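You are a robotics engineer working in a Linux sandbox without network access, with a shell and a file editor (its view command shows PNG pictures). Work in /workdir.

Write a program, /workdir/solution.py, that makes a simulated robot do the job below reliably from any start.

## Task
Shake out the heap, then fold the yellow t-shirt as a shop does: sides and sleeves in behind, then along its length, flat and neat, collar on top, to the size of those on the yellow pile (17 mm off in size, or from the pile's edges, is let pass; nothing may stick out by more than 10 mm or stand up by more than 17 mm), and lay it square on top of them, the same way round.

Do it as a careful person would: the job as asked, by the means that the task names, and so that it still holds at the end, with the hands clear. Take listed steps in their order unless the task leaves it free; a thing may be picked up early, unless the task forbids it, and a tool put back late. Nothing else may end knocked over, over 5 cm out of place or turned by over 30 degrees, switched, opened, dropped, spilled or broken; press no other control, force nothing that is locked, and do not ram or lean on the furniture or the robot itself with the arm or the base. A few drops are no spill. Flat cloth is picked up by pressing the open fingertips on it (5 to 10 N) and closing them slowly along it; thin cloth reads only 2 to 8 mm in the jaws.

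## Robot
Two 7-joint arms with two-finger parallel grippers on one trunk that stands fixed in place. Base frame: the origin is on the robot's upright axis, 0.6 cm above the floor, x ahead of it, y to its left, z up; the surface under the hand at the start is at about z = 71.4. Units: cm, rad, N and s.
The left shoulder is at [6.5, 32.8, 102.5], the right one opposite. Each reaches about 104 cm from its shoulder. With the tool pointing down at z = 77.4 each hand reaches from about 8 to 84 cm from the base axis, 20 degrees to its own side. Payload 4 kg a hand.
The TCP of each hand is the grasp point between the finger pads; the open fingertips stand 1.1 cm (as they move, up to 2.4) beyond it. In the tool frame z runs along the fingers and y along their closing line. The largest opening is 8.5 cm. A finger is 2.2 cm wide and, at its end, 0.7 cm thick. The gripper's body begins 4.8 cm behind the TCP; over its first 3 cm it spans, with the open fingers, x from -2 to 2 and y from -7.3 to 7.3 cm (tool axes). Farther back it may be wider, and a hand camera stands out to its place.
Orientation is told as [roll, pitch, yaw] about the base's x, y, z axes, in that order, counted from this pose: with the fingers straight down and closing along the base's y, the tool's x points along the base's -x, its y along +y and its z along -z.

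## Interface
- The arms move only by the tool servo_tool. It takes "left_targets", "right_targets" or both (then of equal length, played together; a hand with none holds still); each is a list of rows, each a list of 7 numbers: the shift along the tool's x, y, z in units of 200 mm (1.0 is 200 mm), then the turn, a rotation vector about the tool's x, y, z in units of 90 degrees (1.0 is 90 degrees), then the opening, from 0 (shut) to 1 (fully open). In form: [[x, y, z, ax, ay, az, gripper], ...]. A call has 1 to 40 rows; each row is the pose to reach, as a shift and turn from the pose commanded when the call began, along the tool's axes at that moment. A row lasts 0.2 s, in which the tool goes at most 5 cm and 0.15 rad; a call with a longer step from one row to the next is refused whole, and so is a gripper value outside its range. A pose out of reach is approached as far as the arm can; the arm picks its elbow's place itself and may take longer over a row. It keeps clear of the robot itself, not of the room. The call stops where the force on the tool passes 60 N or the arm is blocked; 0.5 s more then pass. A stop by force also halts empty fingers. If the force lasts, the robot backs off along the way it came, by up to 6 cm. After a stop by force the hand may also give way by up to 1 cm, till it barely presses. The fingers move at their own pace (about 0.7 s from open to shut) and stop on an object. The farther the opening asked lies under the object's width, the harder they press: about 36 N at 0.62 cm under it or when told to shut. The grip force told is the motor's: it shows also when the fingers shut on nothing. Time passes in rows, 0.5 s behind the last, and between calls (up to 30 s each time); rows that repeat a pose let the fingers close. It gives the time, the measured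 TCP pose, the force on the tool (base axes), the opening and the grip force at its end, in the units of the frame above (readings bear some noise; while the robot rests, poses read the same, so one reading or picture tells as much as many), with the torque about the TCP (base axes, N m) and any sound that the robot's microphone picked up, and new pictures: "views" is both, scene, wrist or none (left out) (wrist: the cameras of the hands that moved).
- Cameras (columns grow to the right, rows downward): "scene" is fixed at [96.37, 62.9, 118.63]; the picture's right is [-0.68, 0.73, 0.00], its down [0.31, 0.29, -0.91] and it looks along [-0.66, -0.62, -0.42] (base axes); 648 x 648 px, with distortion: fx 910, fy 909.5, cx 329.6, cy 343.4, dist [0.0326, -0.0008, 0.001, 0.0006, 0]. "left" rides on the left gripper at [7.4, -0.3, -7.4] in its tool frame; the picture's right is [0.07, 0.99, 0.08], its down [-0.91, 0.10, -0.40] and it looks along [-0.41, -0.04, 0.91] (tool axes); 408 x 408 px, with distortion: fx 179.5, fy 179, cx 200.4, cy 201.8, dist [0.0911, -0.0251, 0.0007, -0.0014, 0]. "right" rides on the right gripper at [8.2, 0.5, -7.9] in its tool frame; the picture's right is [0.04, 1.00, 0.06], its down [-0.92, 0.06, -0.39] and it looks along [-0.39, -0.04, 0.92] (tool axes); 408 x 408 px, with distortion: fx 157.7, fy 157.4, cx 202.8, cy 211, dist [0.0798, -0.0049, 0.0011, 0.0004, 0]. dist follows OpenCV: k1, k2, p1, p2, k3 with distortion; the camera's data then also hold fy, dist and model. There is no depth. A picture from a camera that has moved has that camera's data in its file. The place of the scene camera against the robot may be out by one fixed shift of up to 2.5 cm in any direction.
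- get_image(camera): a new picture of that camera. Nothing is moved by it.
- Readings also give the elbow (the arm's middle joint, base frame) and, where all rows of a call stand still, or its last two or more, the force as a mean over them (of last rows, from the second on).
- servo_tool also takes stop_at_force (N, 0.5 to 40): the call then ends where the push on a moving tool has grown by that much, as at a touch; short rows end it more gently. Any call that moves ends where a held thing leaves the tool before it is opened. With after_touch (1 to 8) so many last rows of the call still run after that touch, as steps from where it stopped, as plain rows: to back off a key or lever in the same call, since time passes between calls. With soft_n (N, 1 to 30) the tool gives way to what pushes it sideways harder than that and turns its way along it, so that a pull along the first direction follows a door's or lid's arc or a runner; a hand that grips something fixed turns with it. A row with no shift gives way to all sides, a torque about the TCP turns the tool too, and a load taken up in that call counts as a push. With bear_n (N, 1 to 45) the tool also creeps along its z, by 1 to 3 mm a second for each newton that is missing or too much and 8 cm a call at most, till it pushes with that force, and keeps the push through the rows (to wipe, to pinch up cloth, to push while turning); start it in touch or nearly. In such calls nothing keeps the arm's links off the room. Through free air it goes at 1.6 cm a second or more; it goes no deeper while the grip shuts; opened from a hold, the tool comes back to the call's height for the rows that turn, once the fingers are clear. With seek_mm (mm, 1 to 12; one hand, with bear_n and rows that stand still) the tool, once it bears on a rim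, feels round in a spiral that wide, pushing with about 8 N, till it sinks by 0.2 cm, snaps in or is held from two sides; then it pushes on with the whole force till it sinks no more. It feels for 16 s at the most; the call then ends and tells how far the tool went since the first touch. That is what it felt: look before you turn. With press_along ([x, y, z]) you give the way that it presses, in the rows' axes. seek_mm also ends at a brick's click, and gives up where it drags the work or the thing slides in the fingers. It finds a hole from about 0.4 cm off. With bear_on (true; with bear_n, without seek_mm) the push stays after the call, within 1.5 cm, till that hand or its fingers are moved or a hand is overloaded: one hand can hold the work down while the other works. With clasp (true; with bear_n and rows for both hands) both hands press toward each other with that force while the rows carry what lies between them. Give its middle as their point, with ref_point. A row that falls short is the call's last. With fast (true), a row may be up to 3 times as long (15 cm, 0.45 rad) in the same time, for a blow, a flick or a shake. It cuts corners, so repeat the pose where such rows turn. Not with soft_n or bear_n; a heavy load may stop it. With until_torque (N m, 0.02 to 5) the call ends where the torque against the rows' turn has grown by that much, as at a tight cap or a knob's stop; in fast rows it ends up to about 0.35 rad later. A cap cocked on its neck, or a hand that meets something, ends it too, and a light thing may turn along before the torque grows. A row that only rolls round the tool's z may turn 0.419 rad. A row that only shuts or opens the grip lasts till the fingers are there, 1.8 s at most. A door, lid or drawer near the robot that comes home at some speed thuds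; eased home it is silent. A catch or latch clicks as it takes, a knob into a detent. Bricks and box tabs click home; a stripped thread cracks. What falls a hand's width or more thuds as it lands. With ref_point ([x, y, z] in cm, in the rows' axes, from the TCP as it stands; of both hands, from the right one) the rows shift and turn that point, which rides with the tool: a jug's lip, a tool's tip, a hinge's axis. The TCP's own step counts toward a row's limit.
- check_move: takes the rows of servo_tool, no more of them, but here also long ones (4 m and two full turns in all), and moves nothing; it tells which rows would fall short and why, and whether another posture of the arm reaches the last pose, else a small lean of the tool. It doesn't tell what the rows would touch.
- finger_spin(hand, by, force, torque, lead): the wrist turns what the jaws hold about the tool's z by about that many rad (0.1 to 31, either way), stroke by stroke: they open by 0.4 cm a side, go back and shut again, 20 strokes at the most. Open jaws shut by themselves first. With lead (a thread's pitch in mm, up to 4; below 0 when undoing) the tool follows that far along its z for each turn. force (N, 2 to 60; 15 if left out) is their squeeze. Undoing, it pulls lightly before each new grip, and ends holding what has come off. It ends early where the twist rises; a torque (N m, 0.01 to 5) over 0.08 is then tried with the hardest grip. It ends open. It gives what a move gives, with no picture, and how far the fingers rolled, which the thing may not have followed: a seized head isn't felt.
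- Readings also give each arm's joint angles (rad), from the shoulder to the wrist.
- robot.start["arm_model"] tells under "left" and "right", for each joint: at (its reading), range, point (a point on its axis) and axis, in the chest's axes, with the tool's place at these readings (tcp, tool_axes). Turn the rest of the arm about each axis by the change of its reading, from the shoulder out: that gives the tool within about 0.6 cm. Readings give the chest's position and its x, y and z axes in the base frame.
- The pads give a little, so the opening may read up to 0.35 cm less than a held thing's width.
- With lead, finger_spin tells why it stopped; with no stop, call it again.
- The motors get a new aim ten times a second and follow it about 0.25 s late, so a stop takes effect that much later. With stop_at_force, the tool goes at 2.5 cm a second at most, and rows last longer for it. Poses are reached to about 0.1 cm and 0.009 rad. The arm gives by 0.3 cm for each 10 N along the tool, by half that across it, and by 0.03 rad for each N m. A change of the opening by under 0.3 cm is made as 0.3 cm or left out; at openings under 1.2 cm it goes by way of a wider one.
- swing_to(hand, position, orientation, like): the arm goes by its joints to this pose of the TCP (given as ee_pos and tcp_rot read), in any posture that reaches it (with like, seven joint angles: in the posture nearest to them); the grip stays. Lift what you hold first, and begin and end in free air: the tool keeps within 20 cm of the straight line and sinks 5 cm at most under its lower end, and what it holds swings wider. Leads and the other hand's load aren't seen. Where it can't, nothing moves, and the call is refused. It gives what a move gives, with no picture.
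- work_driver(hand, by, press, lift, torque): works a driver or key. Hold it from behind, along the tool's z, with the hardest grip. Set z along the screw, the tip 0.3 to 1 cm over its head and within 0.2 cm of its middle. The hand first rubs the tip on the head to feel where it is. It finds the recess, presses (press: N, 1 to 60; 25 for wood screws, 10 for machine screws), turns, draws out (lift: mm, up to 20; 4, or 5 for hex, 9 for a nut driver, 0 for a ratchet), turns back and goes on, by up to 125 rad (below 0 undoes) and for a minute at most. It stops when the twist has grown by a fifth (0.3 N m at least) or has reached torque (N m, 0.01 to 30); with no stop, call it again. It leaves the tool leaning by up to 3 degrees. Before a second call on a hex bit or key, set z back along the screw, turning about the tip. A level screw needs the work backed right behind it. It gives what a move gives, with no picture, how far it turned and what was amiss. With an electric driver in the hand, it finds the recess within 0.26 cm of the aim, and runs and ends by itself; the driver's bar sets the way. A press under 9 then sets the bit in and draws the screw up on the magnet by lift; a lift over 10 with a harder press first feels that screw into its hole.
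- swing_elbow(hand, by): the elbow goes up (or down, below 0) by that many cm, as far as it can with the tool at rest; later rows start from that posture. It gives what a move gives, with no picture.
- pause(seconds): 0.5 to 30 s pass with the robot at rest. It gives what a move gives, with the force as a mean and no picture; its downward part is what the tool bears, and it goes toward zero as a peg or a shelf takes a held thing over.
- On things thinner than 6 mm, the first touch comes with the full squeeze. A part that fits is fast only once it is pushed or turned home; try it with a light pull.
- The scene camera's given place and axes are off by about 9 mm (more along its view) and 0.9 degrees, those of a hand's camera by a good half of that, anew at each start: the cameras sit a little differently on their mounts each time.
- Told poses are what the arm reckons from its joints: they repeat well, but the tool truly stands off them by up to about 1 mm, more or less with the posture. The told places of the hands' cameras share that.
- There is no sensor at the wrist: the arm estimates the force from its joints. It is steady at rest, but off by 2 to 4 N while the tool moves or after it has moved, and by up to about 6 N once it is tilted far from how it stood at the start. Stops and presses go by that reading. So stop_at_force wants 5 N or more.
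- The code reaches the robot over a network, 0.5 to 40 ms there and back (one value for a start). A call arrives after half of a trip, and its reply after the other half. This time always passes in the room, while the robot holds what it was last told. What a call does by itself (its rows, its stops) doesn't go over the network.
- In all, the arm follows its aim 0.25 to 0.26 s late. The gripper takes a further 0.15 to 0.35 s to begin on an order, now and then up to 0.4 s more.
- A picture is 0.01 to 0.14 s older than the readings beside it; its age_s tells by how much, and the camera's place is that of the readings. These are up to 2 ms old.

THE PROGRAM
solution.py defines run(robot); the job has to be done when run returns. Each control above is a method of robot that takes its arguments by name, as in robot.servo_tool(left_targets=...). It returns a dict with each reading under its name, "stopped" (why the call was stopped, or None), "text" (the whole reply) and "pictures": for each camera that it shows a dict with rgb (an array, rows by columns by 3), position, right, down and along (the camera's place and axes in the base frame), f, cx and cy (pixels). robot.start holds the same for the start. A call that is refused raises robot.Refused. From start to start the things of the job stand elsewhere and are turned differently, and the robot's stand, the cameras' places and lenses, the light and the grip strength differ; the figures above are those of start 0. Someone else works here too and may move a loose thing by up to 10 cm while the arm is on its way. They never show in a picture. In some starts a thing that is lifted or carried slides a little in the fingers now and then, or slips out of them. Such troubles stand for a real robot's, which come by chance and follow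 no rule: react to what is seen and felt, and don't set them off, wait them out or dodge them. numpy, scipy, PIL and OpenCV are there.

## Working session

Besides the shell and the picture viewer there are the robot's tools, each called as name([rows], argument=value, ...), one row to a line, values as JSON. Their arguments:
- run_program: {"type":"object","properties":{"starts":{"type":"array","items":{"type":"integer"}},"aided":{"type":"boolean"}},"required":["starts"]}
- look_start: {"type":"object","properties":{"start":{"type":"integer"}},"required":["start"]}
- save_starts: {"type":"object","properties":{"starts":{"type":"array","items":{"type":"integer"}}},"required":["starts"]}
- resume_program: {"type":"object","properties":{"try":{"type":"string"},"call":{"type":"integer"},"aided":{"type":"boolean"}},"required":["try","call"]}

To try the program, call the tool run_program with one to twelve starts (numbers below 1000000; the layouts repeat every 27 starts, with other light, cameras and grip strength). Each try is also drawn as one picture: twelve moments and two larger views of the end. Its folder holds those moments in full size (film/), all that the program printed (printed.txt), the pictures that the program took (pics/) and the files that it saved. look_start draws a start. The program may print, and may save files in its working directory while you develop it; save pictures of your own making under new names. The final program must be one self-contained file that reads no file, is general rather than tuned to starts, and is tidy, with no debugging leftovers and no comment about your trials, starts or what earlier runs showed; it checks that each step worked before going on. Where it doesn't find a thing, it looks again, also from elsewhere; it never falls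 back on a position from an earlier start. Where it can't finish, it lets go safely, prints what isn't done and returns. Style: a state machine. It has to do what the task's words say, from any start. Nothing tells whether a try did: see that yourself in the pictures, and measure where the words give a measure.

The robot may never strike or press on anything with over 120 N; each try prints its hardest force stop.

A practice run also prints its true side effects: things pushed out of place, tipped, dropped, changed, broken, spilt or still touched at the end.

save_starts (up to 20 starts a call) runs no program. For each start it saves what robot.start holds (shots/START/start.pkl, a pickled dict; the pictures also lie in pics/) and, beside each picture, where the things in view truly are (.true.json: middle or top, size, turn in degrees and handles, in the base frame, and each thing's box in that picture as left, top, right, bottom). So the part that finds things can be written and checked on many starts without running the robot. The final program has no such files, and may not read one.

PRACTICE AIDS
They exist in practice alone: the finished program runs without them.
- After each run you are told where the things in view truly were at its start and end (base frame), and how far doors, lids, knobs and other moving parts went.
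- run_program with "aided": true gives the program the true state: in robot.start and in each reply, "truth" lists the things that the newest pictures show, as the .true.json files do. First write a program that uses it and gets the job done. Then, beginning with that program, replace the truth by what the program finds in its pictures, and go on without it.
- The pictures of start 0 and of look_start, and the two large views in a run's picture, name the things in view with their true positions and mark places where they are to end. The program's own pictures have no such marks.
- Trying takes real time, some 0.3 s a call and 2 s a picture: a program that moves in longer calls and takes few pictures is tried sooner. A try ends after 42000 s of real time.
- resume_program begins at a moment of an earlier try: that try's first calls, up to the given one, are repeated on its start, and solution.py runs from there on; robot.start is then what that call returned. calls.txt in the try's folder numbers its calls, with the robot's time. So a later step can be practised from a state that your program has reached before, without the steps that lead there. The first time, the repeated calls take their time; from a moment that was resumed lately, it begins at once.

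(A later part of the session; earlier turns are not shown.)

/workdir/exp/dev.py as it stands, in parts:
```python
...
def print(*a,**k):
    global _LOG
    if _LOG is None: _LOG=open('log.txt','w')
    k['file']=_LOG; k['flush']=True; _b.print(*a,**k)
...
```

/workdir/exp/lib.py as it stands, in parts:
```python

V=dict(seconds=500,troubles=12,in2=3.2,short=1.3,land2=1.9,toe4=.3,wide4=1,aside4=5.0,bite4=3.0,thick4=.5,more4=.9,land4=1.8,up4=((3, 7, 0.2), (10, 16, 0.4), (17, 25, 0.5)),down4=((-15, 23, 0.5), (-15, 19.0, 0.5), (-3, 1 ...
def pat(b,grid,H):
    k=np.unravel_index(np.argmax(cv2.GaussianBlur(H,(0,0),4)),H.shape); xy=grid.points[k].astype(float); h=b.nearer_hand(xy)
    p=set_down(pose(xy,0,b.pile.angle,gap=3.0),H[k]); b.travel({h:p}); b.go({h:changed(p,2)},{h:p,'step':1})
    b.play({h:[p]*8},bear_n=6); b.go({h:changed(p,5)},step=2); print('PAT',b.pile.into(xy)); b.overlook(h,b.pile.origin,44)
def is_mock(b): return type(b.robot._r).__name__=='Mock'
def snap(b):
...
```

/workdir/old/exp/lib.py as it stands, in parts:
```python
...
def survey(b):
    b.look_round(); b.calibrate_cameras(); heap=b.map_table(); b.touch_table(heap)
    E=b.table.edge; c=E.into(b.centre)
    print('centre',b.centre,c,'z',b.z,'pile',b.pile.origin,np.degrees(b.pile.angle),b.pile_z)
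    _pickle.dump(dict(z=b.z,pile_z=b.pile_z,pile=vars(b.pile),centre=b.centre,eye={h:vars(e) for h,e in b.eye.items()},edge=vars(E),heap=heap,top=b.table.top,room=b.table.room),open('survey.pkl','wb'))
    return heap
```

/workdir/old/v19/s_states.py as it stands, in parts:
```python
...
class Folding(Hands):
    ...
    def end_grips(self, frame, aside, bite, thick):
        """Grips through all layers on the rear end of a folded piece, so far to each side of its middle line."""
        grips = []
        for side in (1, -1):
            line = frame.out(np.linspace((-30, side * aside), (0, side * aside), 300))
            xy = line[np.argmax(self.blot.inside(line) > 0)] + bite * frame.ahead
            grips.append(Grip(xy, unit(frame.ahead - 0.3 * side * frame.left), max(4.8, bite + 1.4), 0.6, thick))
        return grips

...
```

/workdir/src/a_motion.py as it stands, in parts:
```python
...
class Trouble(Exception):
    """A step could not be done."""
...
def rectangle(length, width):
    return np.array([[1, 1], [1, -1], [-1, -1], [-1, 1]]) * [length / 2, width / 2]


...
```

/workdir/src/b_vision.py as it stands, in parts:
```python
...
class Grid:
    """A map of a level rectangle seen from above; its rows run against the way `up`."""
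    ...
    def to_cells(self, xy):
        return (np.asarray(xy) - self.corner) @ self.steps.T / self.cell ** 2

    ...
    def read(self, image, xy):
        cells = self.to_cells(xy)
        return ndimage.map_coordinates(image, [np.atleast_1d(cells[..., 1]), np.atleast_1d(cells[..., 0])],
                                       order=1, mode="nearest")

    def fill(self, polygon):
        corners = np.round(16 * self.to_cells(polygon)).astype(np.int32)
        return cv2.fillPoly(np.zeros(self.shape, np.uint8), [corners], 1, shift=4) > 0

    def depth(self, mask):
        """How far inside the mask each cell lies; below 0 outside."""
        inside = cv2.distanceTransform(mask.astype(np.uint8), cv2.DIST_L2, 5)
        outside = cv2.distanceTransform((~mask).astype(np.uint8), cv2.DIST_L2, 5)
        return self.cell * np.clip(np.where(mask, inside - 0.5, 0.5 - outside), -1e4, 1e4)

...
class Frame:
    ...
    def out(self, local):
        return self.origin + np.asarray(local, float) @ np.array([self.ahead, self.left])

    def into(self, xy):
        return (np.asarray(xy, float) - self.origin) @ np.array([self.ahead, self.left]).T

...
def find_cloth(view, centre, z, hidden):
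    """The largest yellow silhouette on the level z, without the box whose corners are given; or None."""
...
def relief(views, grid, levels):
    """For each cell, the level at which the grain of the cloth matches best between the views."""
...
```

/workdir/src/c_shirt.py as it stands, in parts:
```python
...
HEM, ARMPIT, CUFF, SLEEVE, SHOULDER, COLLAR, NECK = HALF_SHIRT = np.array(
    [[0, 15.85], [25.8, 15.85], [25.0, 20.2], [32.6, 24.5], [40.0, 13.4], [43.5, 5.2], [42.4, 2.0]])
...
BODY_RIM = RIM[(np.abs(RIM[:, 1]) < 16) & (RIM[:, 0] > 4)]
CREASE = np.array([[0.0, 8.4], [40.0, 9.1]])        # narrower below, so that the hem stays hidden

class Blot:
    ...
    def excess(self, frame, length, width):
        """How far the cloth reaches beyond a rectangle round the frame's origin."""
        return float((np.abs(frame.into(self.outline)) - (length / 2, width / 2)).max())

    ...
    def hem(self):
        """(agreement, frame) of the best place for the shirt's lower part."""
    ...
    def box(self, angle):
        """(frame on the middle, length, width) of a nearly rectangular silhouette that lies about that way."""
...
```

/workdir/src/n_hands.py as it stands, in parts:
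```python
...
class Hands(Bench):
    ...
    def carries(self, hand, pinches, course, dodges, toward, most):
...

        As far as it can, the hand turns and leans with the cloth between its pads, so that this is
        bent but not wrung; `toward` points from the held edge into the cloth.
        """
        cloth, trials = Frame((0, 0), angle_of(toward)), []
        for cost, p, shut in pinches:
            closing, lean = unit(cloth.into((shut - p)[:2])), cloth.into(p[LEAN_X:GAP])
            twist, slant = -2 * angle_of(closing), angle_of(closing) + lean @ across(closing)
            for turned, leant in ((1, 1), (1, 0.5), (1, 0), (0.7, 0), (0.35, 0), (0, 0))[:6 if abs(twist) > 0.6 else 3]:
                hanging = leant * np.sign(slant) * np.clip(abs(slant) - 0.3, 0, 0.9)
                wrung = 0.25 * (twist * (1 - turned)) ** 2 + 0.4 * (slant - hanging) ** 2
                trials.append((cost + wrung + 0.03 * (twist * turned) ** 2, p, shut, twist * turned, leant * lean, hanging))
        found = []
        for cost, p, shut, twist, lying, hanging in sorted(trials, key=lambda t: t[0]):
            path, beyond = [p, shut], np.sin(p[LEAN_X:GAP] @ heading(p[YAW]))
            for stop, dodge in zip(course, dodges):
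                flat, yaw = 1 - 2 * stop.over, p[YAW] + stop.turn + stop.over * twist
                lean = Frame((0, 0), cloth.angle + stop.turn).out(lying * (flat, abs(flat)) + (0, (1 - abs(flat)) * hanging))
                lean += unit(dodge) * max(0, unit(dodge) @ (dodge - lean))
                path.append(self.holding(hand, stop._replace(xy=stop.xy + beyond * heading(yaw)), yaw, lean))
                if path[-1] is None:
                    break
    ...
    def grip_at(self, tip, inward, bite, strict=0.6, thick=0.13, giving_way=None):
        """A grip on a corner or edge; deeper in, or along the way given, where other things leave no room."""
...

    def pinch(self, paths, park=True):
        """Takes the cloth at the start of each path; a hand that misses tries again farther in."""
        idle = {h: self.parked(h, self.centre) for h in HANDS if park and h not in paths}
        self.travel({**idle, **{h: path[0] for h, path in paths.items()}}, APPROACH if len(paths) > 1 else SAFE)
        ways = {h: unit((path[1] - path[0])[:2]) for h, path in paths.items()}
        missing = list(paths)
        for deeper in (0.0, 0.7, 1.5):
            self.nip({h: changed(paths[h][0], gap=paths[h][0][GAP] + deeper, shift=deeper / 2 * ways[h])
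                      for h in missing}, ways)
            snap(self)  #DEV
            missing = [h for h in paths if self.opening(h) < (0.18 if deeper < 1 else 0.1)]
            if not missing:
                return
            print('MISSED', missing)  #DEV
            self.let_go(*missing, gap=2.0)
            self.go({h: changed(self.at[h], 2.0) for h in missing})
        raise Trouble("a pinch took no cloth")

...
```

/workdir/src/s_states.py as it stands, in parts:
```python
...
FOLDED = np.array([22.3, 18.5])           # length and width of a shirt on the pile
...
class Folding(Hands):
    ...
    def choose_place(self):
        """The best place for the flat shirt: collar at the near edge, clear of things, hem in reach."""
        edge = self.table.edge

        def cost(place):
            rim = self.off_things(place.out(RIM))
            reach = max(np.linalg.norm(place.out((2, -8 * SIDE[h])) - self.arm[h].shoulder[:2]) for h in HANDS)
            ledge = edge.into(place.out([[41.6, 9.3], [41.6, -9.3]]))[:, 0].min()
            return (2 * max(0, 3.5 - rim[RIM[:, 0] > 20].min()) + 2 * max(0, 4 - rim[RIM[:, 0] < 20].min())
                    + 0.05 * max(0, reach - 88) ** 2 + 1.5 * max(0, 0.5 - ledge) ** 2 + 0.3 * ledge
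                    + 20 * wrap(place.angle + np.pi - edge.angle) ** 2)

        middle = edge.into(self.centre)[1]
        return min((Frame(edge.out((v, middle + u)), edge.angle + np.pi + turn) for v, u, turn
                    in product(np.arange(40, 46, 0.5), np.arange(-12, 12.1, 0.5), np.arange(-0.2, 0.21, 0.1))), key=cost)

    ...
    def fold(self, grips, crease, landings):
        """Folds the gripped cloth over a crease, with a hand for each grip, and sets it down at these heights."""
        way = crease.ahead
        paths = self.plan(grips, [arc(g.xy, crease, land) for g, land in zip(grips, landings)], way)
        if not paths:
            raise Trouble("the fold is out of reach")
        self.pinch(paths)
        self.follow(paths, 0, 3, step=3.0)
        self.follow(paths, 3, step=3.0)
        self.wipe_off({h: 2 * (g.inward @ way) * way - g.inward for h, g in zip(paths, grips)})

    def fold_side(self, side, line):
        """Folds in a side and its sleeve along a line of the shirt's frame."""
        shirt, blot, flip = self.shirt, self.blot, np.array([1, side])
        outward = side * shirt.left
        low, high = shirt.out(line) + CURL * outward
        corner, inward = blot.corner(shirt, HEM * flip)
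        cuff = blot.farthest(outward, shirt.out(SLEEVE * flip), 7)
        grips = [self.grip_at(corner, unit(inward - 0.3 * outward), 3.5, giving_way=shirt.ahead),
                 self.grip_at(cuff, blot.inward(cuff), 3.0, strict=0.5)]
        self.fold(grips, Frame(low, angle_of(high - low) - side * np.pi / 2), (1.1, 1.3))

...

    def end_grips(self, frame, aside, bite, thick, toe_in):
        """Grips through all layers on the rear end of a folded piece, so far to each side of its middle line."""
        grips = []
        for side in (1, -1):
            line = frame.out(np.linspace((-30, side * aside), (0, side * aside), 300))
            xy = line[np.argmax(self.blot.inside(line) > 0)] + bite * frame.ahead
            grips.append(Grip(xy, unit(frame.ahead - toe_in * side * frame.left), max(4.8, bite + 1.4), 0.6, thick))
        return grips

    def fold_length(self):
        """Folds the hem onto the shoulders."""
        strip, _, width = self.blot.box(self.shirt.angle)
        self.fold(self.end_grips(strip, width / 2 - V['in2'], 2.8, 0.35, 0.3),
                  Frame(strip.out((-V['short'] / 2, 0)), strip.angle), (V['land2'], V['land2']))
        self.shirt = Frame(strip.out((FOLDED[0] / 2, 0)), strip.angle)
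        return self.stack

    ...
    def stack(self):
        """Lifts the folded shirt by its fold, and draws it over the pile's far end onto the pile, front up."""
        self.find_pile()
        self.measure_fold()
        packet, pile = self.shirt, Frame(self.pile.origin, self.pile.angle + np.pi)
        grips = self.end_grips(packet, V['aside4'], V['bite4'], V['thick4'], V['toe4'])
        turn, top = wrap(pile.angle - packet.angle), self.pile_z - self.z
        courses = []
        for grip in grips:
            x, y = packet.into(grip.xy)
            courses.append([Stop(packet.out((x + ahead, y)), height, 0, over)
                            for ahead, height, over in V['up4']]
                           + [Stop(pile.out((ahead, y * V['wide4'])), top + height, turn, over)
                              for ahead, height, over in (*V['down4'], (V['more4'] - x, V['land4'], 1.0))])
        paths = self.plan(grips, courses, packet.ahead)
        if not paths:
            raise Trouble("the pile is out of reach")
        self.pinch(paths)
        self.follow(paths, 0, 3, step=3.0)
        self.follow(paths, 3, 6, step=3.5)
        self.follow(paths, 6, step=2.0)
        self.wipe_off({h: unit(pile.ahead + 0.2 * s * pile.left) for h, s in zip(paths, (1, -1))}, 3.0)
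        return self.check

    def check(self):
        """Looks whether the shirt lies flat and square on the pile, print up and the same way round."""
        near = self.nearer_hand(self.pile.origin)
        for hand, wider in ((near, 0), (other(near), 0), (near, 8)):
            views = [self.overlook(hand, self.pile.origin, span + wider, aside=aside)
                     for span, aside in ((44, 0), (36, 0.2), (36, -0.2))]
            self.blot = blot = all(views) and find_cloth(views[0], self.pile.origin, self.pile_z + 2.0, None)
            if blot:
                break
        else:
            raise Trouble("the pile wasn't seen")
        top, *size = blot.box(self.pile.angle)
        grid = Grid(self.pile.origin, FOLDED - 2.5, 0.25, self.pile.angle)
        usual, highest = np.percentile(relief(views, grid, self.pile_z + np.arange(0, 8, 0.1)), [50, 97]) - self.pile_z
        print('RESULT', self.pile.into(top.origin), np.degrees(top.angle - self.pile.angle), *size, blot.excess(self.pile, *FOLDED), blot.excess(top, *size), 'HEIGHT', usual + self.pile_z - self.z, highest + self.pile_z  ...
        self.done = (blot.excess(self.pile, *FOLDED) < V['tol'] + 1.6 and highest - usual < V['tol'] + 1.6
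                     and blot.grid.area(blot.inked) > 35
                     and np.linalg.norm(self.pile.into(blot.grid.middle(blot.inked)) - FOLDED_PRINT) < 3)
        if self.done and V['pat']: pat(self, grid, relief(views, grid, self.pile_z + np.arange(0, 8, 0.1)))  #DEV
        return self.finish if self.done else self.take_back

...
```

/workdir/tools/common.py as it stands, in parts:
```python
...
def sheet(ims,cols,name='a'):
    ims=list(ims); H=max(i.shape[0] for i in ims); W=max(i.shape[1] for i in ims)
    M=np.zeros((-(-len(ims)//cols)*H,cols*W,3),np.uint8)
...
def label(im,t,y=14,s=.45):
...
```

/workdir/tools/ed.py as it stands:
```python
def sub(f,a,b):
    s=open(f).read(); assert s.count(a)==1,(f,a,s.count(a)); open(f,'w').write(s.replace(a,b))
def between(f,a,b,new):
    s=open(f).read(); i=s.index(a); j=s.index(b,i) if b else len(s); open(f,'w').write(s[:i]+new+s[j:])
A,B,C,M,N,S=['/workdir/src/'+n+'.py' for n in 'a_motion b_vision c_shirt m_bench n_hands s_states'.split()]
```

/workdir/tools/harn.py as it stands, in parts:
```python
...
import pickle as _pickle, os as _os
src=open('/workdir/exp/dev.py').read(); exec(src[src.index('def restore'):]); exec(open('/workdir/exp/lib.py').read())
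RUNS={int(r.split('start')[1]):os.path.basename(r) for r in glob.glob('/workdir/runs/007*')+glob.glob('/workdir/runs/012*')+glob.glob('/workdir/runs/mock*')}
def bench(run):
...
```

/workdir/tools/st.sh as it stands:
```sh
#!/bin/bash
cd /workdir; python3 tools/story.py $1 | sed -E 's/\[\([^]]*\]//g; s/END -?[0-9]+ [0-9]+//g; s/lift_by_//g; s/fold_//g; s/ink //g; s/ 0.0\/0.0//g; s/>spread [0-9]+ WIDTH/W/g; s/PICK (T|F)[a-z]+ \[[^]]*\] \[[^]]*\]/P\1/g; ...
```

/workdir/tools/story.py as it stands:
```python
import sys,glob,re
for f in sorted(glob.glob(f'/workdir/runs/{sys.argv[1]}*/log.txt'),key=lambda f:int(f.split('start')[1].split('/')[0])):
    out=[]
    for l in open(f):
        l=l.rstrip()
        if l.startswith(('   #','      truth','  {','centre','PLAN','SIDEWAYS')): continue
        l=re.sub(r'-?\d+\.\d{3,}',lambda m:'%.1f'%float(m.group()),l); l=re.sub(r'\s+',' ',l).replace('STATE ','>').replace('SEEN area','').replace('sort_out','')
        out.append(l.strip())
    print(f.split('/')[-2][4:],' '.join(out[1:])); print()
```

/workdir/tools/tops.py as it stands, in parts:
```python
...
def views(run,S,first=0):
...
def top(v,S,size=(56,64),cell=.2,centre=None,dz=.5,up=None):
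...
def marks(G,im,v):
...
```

```bash
cd /workdir && cat > /tmp/e2.py <<'EOF'
exec(open('/workdir/tools/ed.py').read())
sub(C,"[[0.0, 8.4], [40.0, 9.1]]","[[0.0, 7.8], [40.0, 8.9]]")
between(N,"            for turned, leant in ((1, 1)","        found = []\n        for cost, p, shut, twist",'''            yielding = [(1, 1.4)] * bool(abs(slant) > 1.35) + [(1, 1), (1, 0.5), (1, 0)]
            for turned, leant in yielding + [(0.7, 0), (0.35, 0), (0, 0)] * (abs(twist) > 0.6):
                hanging = np.sign(slant) * leant * np.clip(abs(slant) - 0.3, 0, 0.9)
                wrung = 0.25 * (twist * (1 - turned)) ** 2 + 0.4 * (slant - hanging) ** 2
                trials.append((cost + wrung + 0.03 * (twist * turned) ** 2, p, shut,
                               twist * turned, min(leant, 1) * lean, hanging))
''')
sub(N,"def pinch(self, paths, park=True):","def pinch(self, paths, park=True, least=0.18):")
sub(N,"a hand that misses tries again farther in.","a hand that feels too little tries again farther in.")
sub(N,"(0.18 if deeper < 1 else 0.1)","(least if deeper < 1 else 0.1)")
sub(S,'''            raise Trouble("the fold is out of reach")
        self.pinch(paths)''','''            raise Trouble("the fold is out of reach")
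        self.pinch(paths, least=0.12 + 0.42 * grips[0].thick)''')
sub(S,'''        grips = [self.grip_at(corner, unit''','''        slack = np.clip(SLEEVE[1] - 1.5 - side * shirt.into(cuff)[1], 0, 4)
        high = high - 0.3 * slack * outward
        grips = [self.grip_at(corner, unit''')
sub(S,"max(4.8, bite + 1.4), 0.6, thick","gap, 0.6, thick")
sub(S,"def end_grips(self, frame, aside, bite, thick, toe_in):","def end_grips(self, frame, aside, bite, gap, thick):")
sub(S,"frame.ahead - toe_in * side","frame.ahead - 0.3 * side")
sub(S,"width / 2 - V['in2'], 2.8, 0.35, 0.3)","width / 2 - V['in2'], V['bite2'], 5.4, 0.35)")
sub(S,"V['aside4'], V['bite4'], V['thick4'], V['toe4'])","V['aside4'], V['bite4'], 4.8, V['thick4'])")
sub(S,"        if self.done and V['pat']: pat(self, grid, relief(views, grid, self.pile_z + np.arange(0, 8, 0.1)))  #DEV\n","")
sub(S,'''+ 0.05 * max(0, reach - 88) ** 2 + 1.5 * max(0, 0.5 - ledge) ** 2 + 0.3 * ledge''','''+ 0.08 * max(0, reach - 86) ** 2 + 0.4 * max(0, -ledge) ** 2 + 0.3 * ledge''')
sub(S,"np.arange(40, 46, 0.5)","np.arange(39, 45, 0.5)")
L='/workdir/exp/lib.py'
between(L,"def pat(","def is_mock","")
sub(L,"in2=3.2,","in2=3.6,bite2=3.2,"); sub(L,"toe4=.3,wide4=1,aside4=5.0","wide4=1.07,aside4=4.9"); sub(L,"more4=.9","more4=.3"); sub(L,",pat=1","")
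EOF
python3 /tmp/e2.py;  OMP_NUM_THREADS=1 python3 tools/wring.py 0,
cat > tools/finals.py <<'EOF'
exec(open('/workdir/tools/harn.py').read())
import re
T=[]
def dent(B,top):
    hull=B.grid.depth(B.grid.fill(B.grid.hull(B.mask))); x,y=top.into(B.outline).T; d=B.grid.read(hull,B.outline)
    return [d[(x<8)&(y*s>6)].max() for s in(1,-1)]
for f in sorted(sum((glob.glob(f'/workdir/runs/{r}*/log.txt') for r in sys.argv[1:]),[])):
    run=f.split('/')[-2]; txt=open(f).read()
    for n,res in zip(re.findall(r'STATE check (\d+)',txt),re.findall(r'RESULT (.*)',txt)):
        S=survey(run); V3=[v for v in views(run,S,int(n)+1)][:3]; v=V3[0]; P=S['P']
        B=find_cloth(v,P.origin,S['pile_z']+2,None); t,*size=B.box(P.angle)
        G,im=top(V3[0],S,(29,27),1/13,P.origin,S['pile_z']+2-S['z'],P.angle); marks(G,im,v)
        cv2.polylines(im,[G.to_cells(P.out(rectangle(22.9,18.9))).round().astype('i4')],True,(0,0,255),1)
        g=Grid(P.origin,FOLDED-2.5,.25,P.angle); u,h=np.percentile(relief(V3,g,S['pile_z']+np.arange(0,8,.1)),[50,97])-S['z']
        im=label(im,'%s #%d %.1fx%.1f dent %.1f %.1f ex %.1f'%(run[1:3]+'_'+run[9:],v.n,*size,*dent(B,t),B.excess(P,*FOLDED)))
        T.append(label(im,'usual %.1f high %.1f %s'%(u,h,'true %.1f'%(v.truth['top_z']-S['z']) if v.truth else ''),370))
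sheet(T,4)
EOF
python3 tools/finals.py 023
```

```text
 0 || 84 s20 r a 32 l35 w 17   2 l a 47 l26 w 21   2
 1 || 88 s20 r a 47 l37 w 12   2 l a 32 l15 w 17   6
 2 || 94 s20 r a 47 l49 w 23   3 l a 17 l 4 w  5  19
 3 || 88 s20 r a 47 l35 w  9   2 l a 32 l20 w 17   2
 4 || 92 s20 r a 47 l43 w 18   3 l a 17 l15 w 10   6
 5 || 93 s20 r a 32 l15 w 17   6 l a 62 l49 w 36   8
 6 || 86 s20 r a 32 l40 w 20   2 l a 17 l15 w 10   6
 7 || 88 s20 r a 47 l35 w  9   2 l a 17 l18 w 13   4
 8 || 91 s20 r a 47 l40 w 15   2 l a 32 l20 w 17   2
 9 || 86 s20 r a 47 l35 w  9   2 l a 17 l18 w 13   4
10 || 90 s20 r a 47 l40 w 15   2 l a  2 l15 w  5   7
11 || 79 s20 r a 32 l23 w 17   1 l a 17 l18 w 13   4
12 || 95 s20 r a 47 l55 w 29   3 l a 17 l15 w 10   6
13 || 93 s20 r a 47 l46 w 20   3 l a 32 l15 w 17   6
14 || 89 s20 r a 47 l35 w  9   2 l a 32 l18 w 17   4
15 || 95 s20 r a 62 l49 w 38   7 l a 17 l15 w 10   6
16 || 84 s20 r a 32 l32 w 17   2 l a 32 l29 w 17   2
17 || 90 s20 r a 47 l40 w 15   2 l a 32 l18 w 17   4
18 || 92 s20 r a 47 l46 w 20   3 l a 17 l15 w 10   6
19 || 84 s20 r a 32 l29 w 17   2 l a 47 l20 w 17   4
20 || 96 s20 r a 47 l57 w 32   3 l a  2 l 4 w 20  21
21 || 94 s20 r a 47 l52 w 26   3 l a 17 l 4 w  5  19
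22 || 84 s20 r a 32 l32 w 17   2 l a 17 l18 w 13   4
23 || 85 s20 r a 32 l32 w 17   2 l a 47 l32 w  6   2
24 || 86 s20 r a 32 l37 w 17   2 l a 32 l35 w 17   2
25 || 83 s20 r a 32 l29 w 17   2 l a 47 l29 w 24   2
26 || 88 s20 r a 47 l37 w 12   2 l a 32 l15 w 17   6
```

View /workdir/view/a.png

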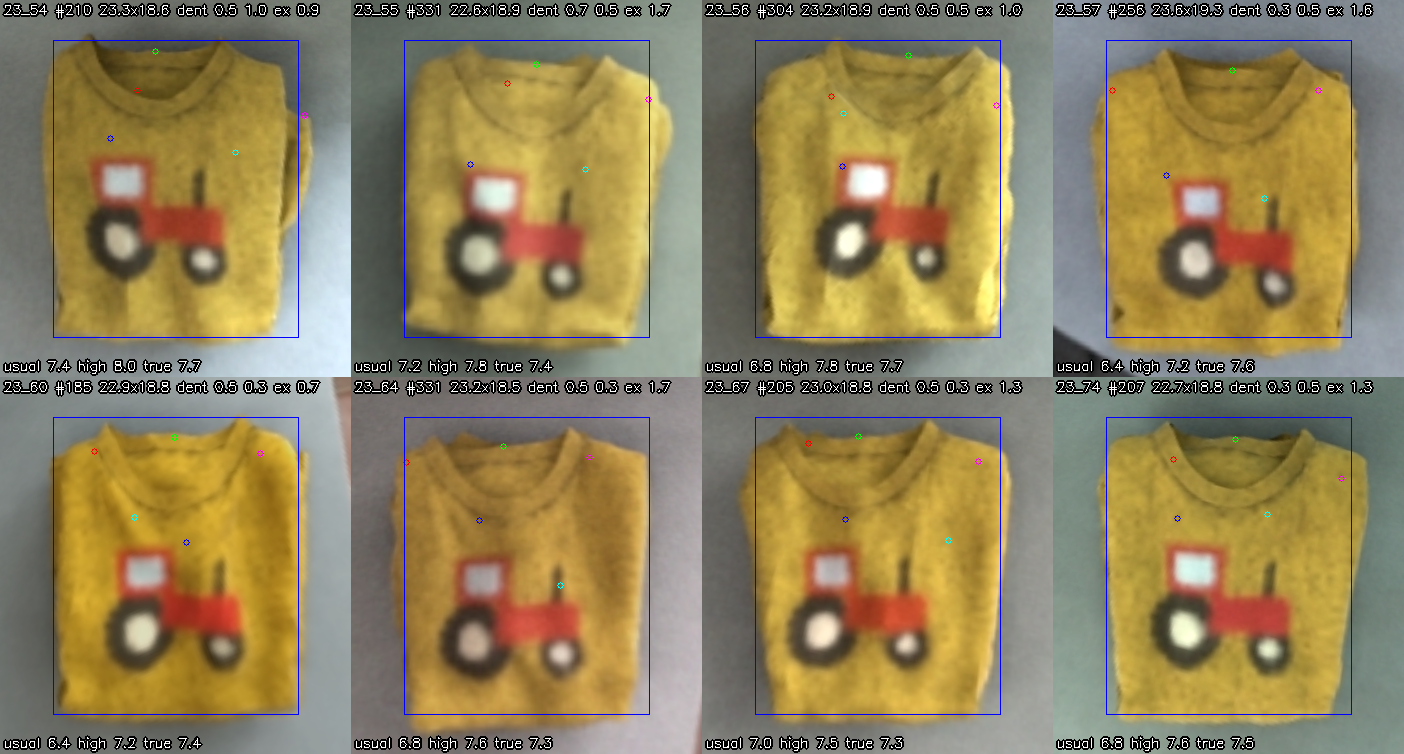

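```bash
cd /workdir && cat > /tmp/ov.py <<'EOF'
exec(open('/workdir/tools/harn.py').read())
out=[]
for r in sorted(glob.glob('/workdir/runs/01[389]*')+glob.glob('/workdir/runs/023*')):
    run=os.path.basename(r)
    try: S=survey(run)
    except: continue
    for v in views(run,S,60):
        if v.truth and v.truth['lies_open']>.45:
            c=np.array(v.truth['own_corners']); n=np.array(v.truth['neck']); hem=S['E'].into(c[:2,:2])
            if abs(hem[0,0]-hem[1,0])<5 and 30<hem[:,0].mean()<41.5 and S['E'].into(n[:2])[0]<0.5:
                pile=np.c_[np.tile(S['P'].out(rectangle(24,20)),(2,1)),[S['z']]*4+[S['pile_z']]*4]
                B=find_cloth(v,S['centre'],S['z']+.3,pile)
                if B: out.append((43.5-hem[:,0].mean(),run,v.n,v.truth['lies_open'],'neck',round(S['E'].into(n[:2])[0],1),round(n[2]-S['z'],1),'seen',round(S['E'].into(B.outline)[:,0].min(),1)))
for o in sorted(out): print('%.1f'%o[0],*o[1:])
EOF
python3 /tmp/ov.py | tail -45
```

```text
2.1 023_start66 117 0.9 neck -0.5 0.2 seen -1.5
2.1 023_start56 235 0.93 neck -1.2 -0.8 seen -2.3
2.2 023_start64 150 0.5 neck -0.3 0.2 seen -1.9
2.2 023_start60 132 0.72 neck 0.1 0.2 seen -1.2
2.2 023_start55 261 0.98 neck -0.9 0.1 seen -2.5
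2.2 023_start55 117 0.89 neck 0.1 0.2 seen -1.7
2.2 019_start11 296 1.0 neck -1.6 -0.5 seen -2.6
2.3 023_start64 262 1.0 neck -1.0 0.0 seen -3.0
2.3 023_start56 251 0.7 neck -0.9 0.0 seen -1.7
2.3 019_start15 179 0.75 neck -0.4 0.1 seen -1.2
2.3 023_start67 168 0.5 neck -1.0 0.3 seen -1.8
2.3 019_start15 195 0.53 neck -0.1 0.1 seen -1.2
2.4 023_start64 278 0.75 neck -0.5 0.2 seen -1.9
2.4 019_start15 163 0.99 neck -0.8 -0.2 seen -1.6
2.4 023_start64 294 0.52 neck -0.2 0.2 seen -2.0
2.5 019_start36 137 0.96 neck -1.2 -0.7 seen -2.1
2.5 023_start64 134 0.72 neck -0.9 0.2 seen -2.3
2.5 023_start56 267 0.53 neck -0.2 0.2 seen -1.0
2.5 023_start67 152 0.78 neck -1.2 0.2 seen -2.2
2.6 023_start67 136 0.99 neck -1.5 -0.1 seen -2.7
2.7 019_start16 239 0.77 neck -0.3 0.2 seen -2.4
2.7 023_start55 278 0.75 neck -1.1 -0.1 seen -3.0
2.8 019_start35 131 0.71 neck -0.9 -0.7 seen -1.6
2.8 019_start31 273 0.51 neck 0.2 0.2 seen -1.0
2.8 023_start66 228 0.94 neck -1.3 -0.1 seen -1.9
2.8 019_start31 241 0.96 neck -1.4 0.1 seen -2.2
2.8 019_start35 147 0.49 neck -0.6 -0.1 seen -1.4
2.8 019_start35 152 0.49 neck -0.6 -0.1 seen -1.4
2.9 023_start64 118 0.99 neck -1.5 -0.3 seen -2.8
2.9 019_start11 203 0.98 neck -1.1 0.1 seen -2.9
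3.0 019_start31 257 0.72 neck -1.0 0.2 seen -2.0
3.0 019_start35 115 0.98 neck -1.1 -1.1 seen -2.3
3.1 019_start35 254 0.93 neck -1.6 -1.2 seen -2.3
3.2 023_start74 138 0.99 neck -1.7 -0.5 seen -2.9
3.2 023_start74 154 0.75 neck -1.4 -0.2 seen -2.8
3.2 019_start36 169 0.51 neck -0.6 0.0 seen -1.8
3.2 019_start16 255 0.52 neck 0.2 0.2 seen -1.8
3.3 023_start55 294 0.51 neck -0.7 0.1 seen -2.7
3.3 019_start11 219 0.77 neck -0.7 0.2 seen -2.1
3.3 019_start25 155 0.89 neck -0.9 0.1 seen -2.8
3.5 019_start35 286 0.56 neck -1.3 -0.5 seen -2.0
3.5 019_start25 171 0.7 neck -0.6 0.2 seen -2.4
3.5 019_start35 270 0.72 neck -1.5 -0.9 seen -2.3
3.6 023_start74 170 0.51 neck -1.3 -0.4 seen -2.0
4.5 019_start25 187 0.55 neck -0.3 0.2 seen -2.3
```

```bash
cd /workdir && tools/st.sh 023 | cut -c1-900; cat tools/unf.py; python3 tools/unf.py 023 61 59 66
```

```text
start54 > 51 262 hem 0.00 >shake_out 55 W 50.9 > 99 894 hem 0.00 PF >tips 103 W 51.2 > 121 1077 hem 1.00 flat 0.65 up True r10.5 >hem 125 > 138 1477 hem 1.00 flat 0.96 up False r0.0 >first_side 142 SIDE 1.0 >second_side 158 STRIP 44.1 17.3 0.3 >length 174 >stack 186 PACKET 21.9 18.2 0.5 >check 207 RESULT [-0.09 0.37] -1.2 23.3 18.6 0.9 1.2 HEIGHT 7.4 8.0 61.6 [-2.39 1.97] PAT [1.88 3.75] >finish 223 DONE True
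start55 > 51 287 hem 0.00 >shake_out 55 W 48.3 > 97 795 hem 0.64 PT >hem 101 > 114 1359 hem 0.99 flat 0.95 up False r0.3 >first_side 118 SIDE 0.9 >second_side 134 STRIP 45.2 18.8 0.6 >length 150 MISSED ['right'] >stack 168 PACKET 22.1 19.9 0.9 stack: the fold isn't neat >recover 175 > 176 421 hem 0.00 >shake_out 180 W 49.1 > 221 991 hem 0.00 PF >tips 225 W 49.5 > 241 1054 hem 1.00 flat 0.64 up True r11.8 >hem 245 > 258 1497 hem 1.00 flat 0.99 up False r-0.1 >first_side 262 SIDE 1.0 >second_side 279 STRIP 44.0 17.8 0.4 >length 295 >stack 307 PACKET 21.7 18.6 0.5 >check 328 RESULT [-0.8 -0.23] -5.0 22.6 18.9 1.7 0.8 HEIGHT 7.2 7.8 67.3 [-3.44 1.15] >take_back 337 take_back: the shirt didn't lie neatly on the pile >recover 342 > 347 268 hem 0.00 25.7/0.3 >finish 351 DONE False
start56 > 54 271 hem 0.00 >shake_out 58 W 49.1 > 101 702 hem 0.57 PF >shake_out 105 W 51.4 > 148 667 hem 0.53 PF >shake_out 152 W 49.4 > 194 858 hem 0.61 PF >tips 198 W 42.1 > 215 1145 hem 0.96 11.3/2.5 flat 0.64 up True r8.6 >hem 219 > 232 1407 hem 1.00 flat 0.98 up False r-0.0 >first_side 236 SIDE 1.0 >second_side 252 STRIP 43.7 18.8 0.8 >length 268 >stack 280 PACKET 22.6 19.1 0.5 >check 301 RESULT [-0.31 -0.43] -0.4 23.2 18.9 1.0 0.6 HEIGHT 6.8 7.8 55.8 [-2.32 -0.13] PAT [1.63 2.5 ] >finish 317 DONE True
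start57 > 51 278 hem 0.00 >shake_out 55 W 42.4 > 99 652 hem 0.68 PF >shake_out 103 W 49.8 > 145 960 hem 0.00 PF >tips 149 W 51.3 > 166 1045 hem 1.00 flat 0.55 up True r10.6 >hem 170 > 183 1471 hem 1.00 flat 0.96 up False r0.1 >first_side 187 SIDE 1.0 >second_side 204 STRIP 43.2 18.1 0.2 >length 220 >stack 232 PACKET 21.2 18.2 0.4 >check 253 RESULT [-1.08 0.09] 1.7 23.6 19.3 1.6 0.6 HEIGHT 6.4 7.2 56.4 [-4.2 0.46] >take_back 262 take_back: the shirt didn't lie neatly on the pile >recover 267 > 272 266 hem 0.00 41.5/4.4 >shake_out 276 MISSED ['left'] W 47.5 > 324 1025 hem 1.00 14.4/0.0 flat 0.50 up False r12.0 >finish 328 DONE False
start59 POSTURE right [1.0, 0.8, 2.1, 2.0, -0.6, 1.6, -0.3] > 52 270 hem 0.00 >shake_out 56 W 45.5 > 96 1279 hem 1.00 53.9/8.9 flat 0.79 up True r6.4 >hem 100 > 113 1488 hem 1.00 flat 0.89 up False r-0.2 >first_side 117 SIDE 1.0 >second_side 133 STRIP 44.1 18.3 0.5 >length 151 >stack 163 PACKET 24.6 17.4 3.3 stack: the fold isn't neat >recover 170 > 171 371 hem 0.00 >shake_out 175 W 48.0 > 215 843 hem 0.00 PF >tips 219 MISSED ['right'] W 42.2 > 241 948 hem 0.68 PT >hem 245 > 258 1284 hem 0.75 54.6/7.0 >shake_out 263 W 48.9 > 303 1065 hem 0.75 52.9/8.0 PF >finish 307 DONE False
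start60 > 51 328 hem 0.00 13.6/3.8 >shake_out 55 W 47.0 > 96 1195 hem 1.00 25.2/3.4 flat 0.75 up True r8.3 >hem 100 > 113 1407 hem 1.00 flat 0.94 up False r-0.1 >first_side 117 SIDE 1.0 >second_side 133 STRIP 44.6 18.9 0.2 >length 149 >stack 161 PACKET 21.5 18.9 0.8 >check 182 RESULT [-0.36 -0.19] 0.6 22.9 18.8 0.7 0.3 HEIGHT 6.4 7.2 58.5 [-3.33 0.57] PAT [-3.12 8. ] >finish 198 DONE True
start61 > 51 307 hem 0.00 >shake_out 55 W 48.8 > 97 686 hem 0.00 0.6/0.0 PF >tips 101 W 42.0 > 117 837 hem 0.66 PF >tips 121 W 48.2 > 139 701 hem 0.65 PT >hem 143 > 156 999 hem 0.79 >shake_out 160 W 47.3 > 201 821 hem 0.77 15.3/1.0 PT >hem 205 > 218 996 hem 0.85 14.0/3.9 >shake_out 222 W 48.4 > 264 869 hem 0.80 6.3/0.9 PT >hem 268 > 281 1013 hem 0.90 25.3/4.0 flat 0.54 up True r5.0 >finish 285 DONE False
start64 > 51 283 hem 0.00 13.4/3.6 >shake_out 55 W 50.6 > 98 1027 hem 1.00 flat 0.59 up True r12.1 >hem 102 > 115 1490 hem 1.00 flat 0.99 up False r-0.2 >first_side 119 SIDE 1.0 >second_side 135 STRIP 44.0 17.7 0.3 >length 151 MISSED ['right'] MISSED ['right'] MISSED ['right'] length: a pinch took no cloth >recover 170 > 175 238 hem 0.00 >shake_out 179 W 48.1 > 222 1090 hem 0.78 PF >tips 226 W 50.3 > 242 1096 hem 1.00 flat 0.58 up True r9.8 >hem 246 > 259 1513 hem 1.00 flat 0.96 up False r0.0 >first_side 263 SIDE 1.0 >second_side 279 STRIP 44.5 17.7 1.0 >length 295 >stack 307 PACKET 22.1 18.1 0.4 >check 328 RESULT [-1.24 0.6 ] -0.2 23.2 18.5 1.7 0.6 HEIGHT 6.8 7.6 60.6 [-4.13 1.48] >take_back 337 take_back: the shirt didn't lie neatly on the pile >recover 342 > 347 226 hem 0.00 36.9/0.0 >finish 351 DONE False
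start66 > 51 339 hem 0.00 >shake_out 55 W 47.8 > 97 927 hem 0.77 PT >hem 101 > 114 1366 hem 1.00 47.2/5.4 flat 0.75 up True r0.0 >hem 118 >change_corners 130 POSTURE left [-2.5, -0.7, -1.6, 1.1, -0.7, 1.9, 0.4] CORNERS [4.84 3.4 ] > 135 1019 hem 0.86 >shake_out 139 W 50.2 > 180 857 hem 0.00 43.5/4.4 PF >tips 184 W 50.1 > 202 1010 hem 0.96 flat 0.54 up True r12.5 >hem 206 MISSED ['right'] > 225 1421 hem 1.00 55.8/6.9 flat 0.99 up True r0.1 >hem 229 MISSED ['right'] >change_corners 247 POSTURE left [-2.5, -0.6, -1.8, 1.1, -0.6, 1.81, 0.33] CORNERS [5.87 3.52] > 252 1003 hem 0.73 >shake_out 256 W 41.5 > 297 626 hem 0.00 PF >finish 301 DONE False
start67 > 51 290 hem 0.00 >shake_out 55 W 47.7 > 96 1002 hem 0.63 PF >tips 100 W 48.8 > 116 1079 hem 1.00 flat 0.62 up True r10.0 >hem 120 > 133 1495 hem 1.00 flat 0.99 up False r-0.4 >first_side 137 SIDE 1.0 >second_side 153 STRIP 44.1 17.3 0.3 >length 169 >stack 181 PACKET 22.1 17.3 0.3 >check 202 RESULT [-0.51 0.08] 0.4 23.0 18.8 1.3 1.1 HEIGHT 7.0 7.5 56.5 [-3.45 1.88] PAT [-1.63 -2. ] >finish 218 DONE True
start74 > 51 358 hem 0.00 >shake_out 55 W 46.3 > 97 758 hem 0.00 PF >tips 101 W 50.0 > 118 1113 hem 1.00 flat 0.60 up True r9.2 >hem 122 > 135 1519 hem 1.00 flat 1.00 up False r-0.1 >first_side 139 SIDE 1.0 >second_side 155 STRIP 43.4 17.5 0.3 >length 171 >stack 183 PACKET 21.9 18.2 0.2 >check 204 RESULT [-0.68 -0.12] -2.1 22.7 18.8 1.3 0.9 HEIGHT 6.8 7.6 65.4 [-3.26 0.85] PAT [3.38 0. ] >finish 220 DONE True
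start75 > 51 257 hem 0.00 >shake_out 55 W 49.2 > 97 902 hem 0.63 PF >tips 101 MISSED ['left'] W 46.4 > 124 1079 hem 1.00 flat 0.65 up True r10.2 >hem 128 > 141 1379 hem 1.00 flat 1.00 up False r-0.0 >first_side 145 SIDE 1.0 >second_side 161 STRIP 43.3 18.7 0.3 >length 177 >stack 189 PACKET 21.0 20.1 0.7 stack: the fold isn't neat >recover 196 > 197 406 hem 0.00 >shake_out 201 W 47.6 > 242 845 hem 0.00 1.3/0.0 PF >tips 246 W 48.5 > 262 1023 hem 1.00 10.6/0.0 flat 0.74 up False r12.3 >hem 266 >change_corners 278 POSTURE left [-2.8, -0.7, -1.9, 0.7, -0.7, 2.1, 0.22] CORNERS [1.34 0.71] >finish 283 DONE False
exec(open('/workdir/tools/tops.py').read())
import re
# unf.py RUN st st ... : every look of sort_out, with the places pinched next
T=[]
for st in sys.argv[2:]:
    run=f'{sys.argv[1]}_start{st}'; S=survey(run); txt=open(f'/workdir/runs/{run}/log.txt').read(); VV={v.n:v for v in views(run,S,50)}
    for m in re.finditer(r'SEEN area (\d+) hem (\S+).*?\nSTATE (\w+) (\d+)(.*?)(?=STATE (?:sort_out|spread|recover|fold))',txt,re.S):
        if int(m[1])<420 or m[3].startswith('fold'): continue
        v=VV[max(k for k in VV if k<=int(m[4]))]; G,im=top(v,S,(56,64),.28); marks(G,im,v)
        b=re.search(r"bear_n.*",m[5])
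        for p in re.findall(r"[lr] \[(.*?)\]",b[0] if b else ''): cv2.drawMarker(im,tuple(np.round(G.to_cells(np.array(eval(p))[:2])).astype(int)),(255,255,255),cv2.MARKER_TILTED_CROSS,8)
        T.append(label(im,f'{st}#{v.n} {m[1]} {m[2]} {m[3][-4:]}'))
sheet(T,7)
```

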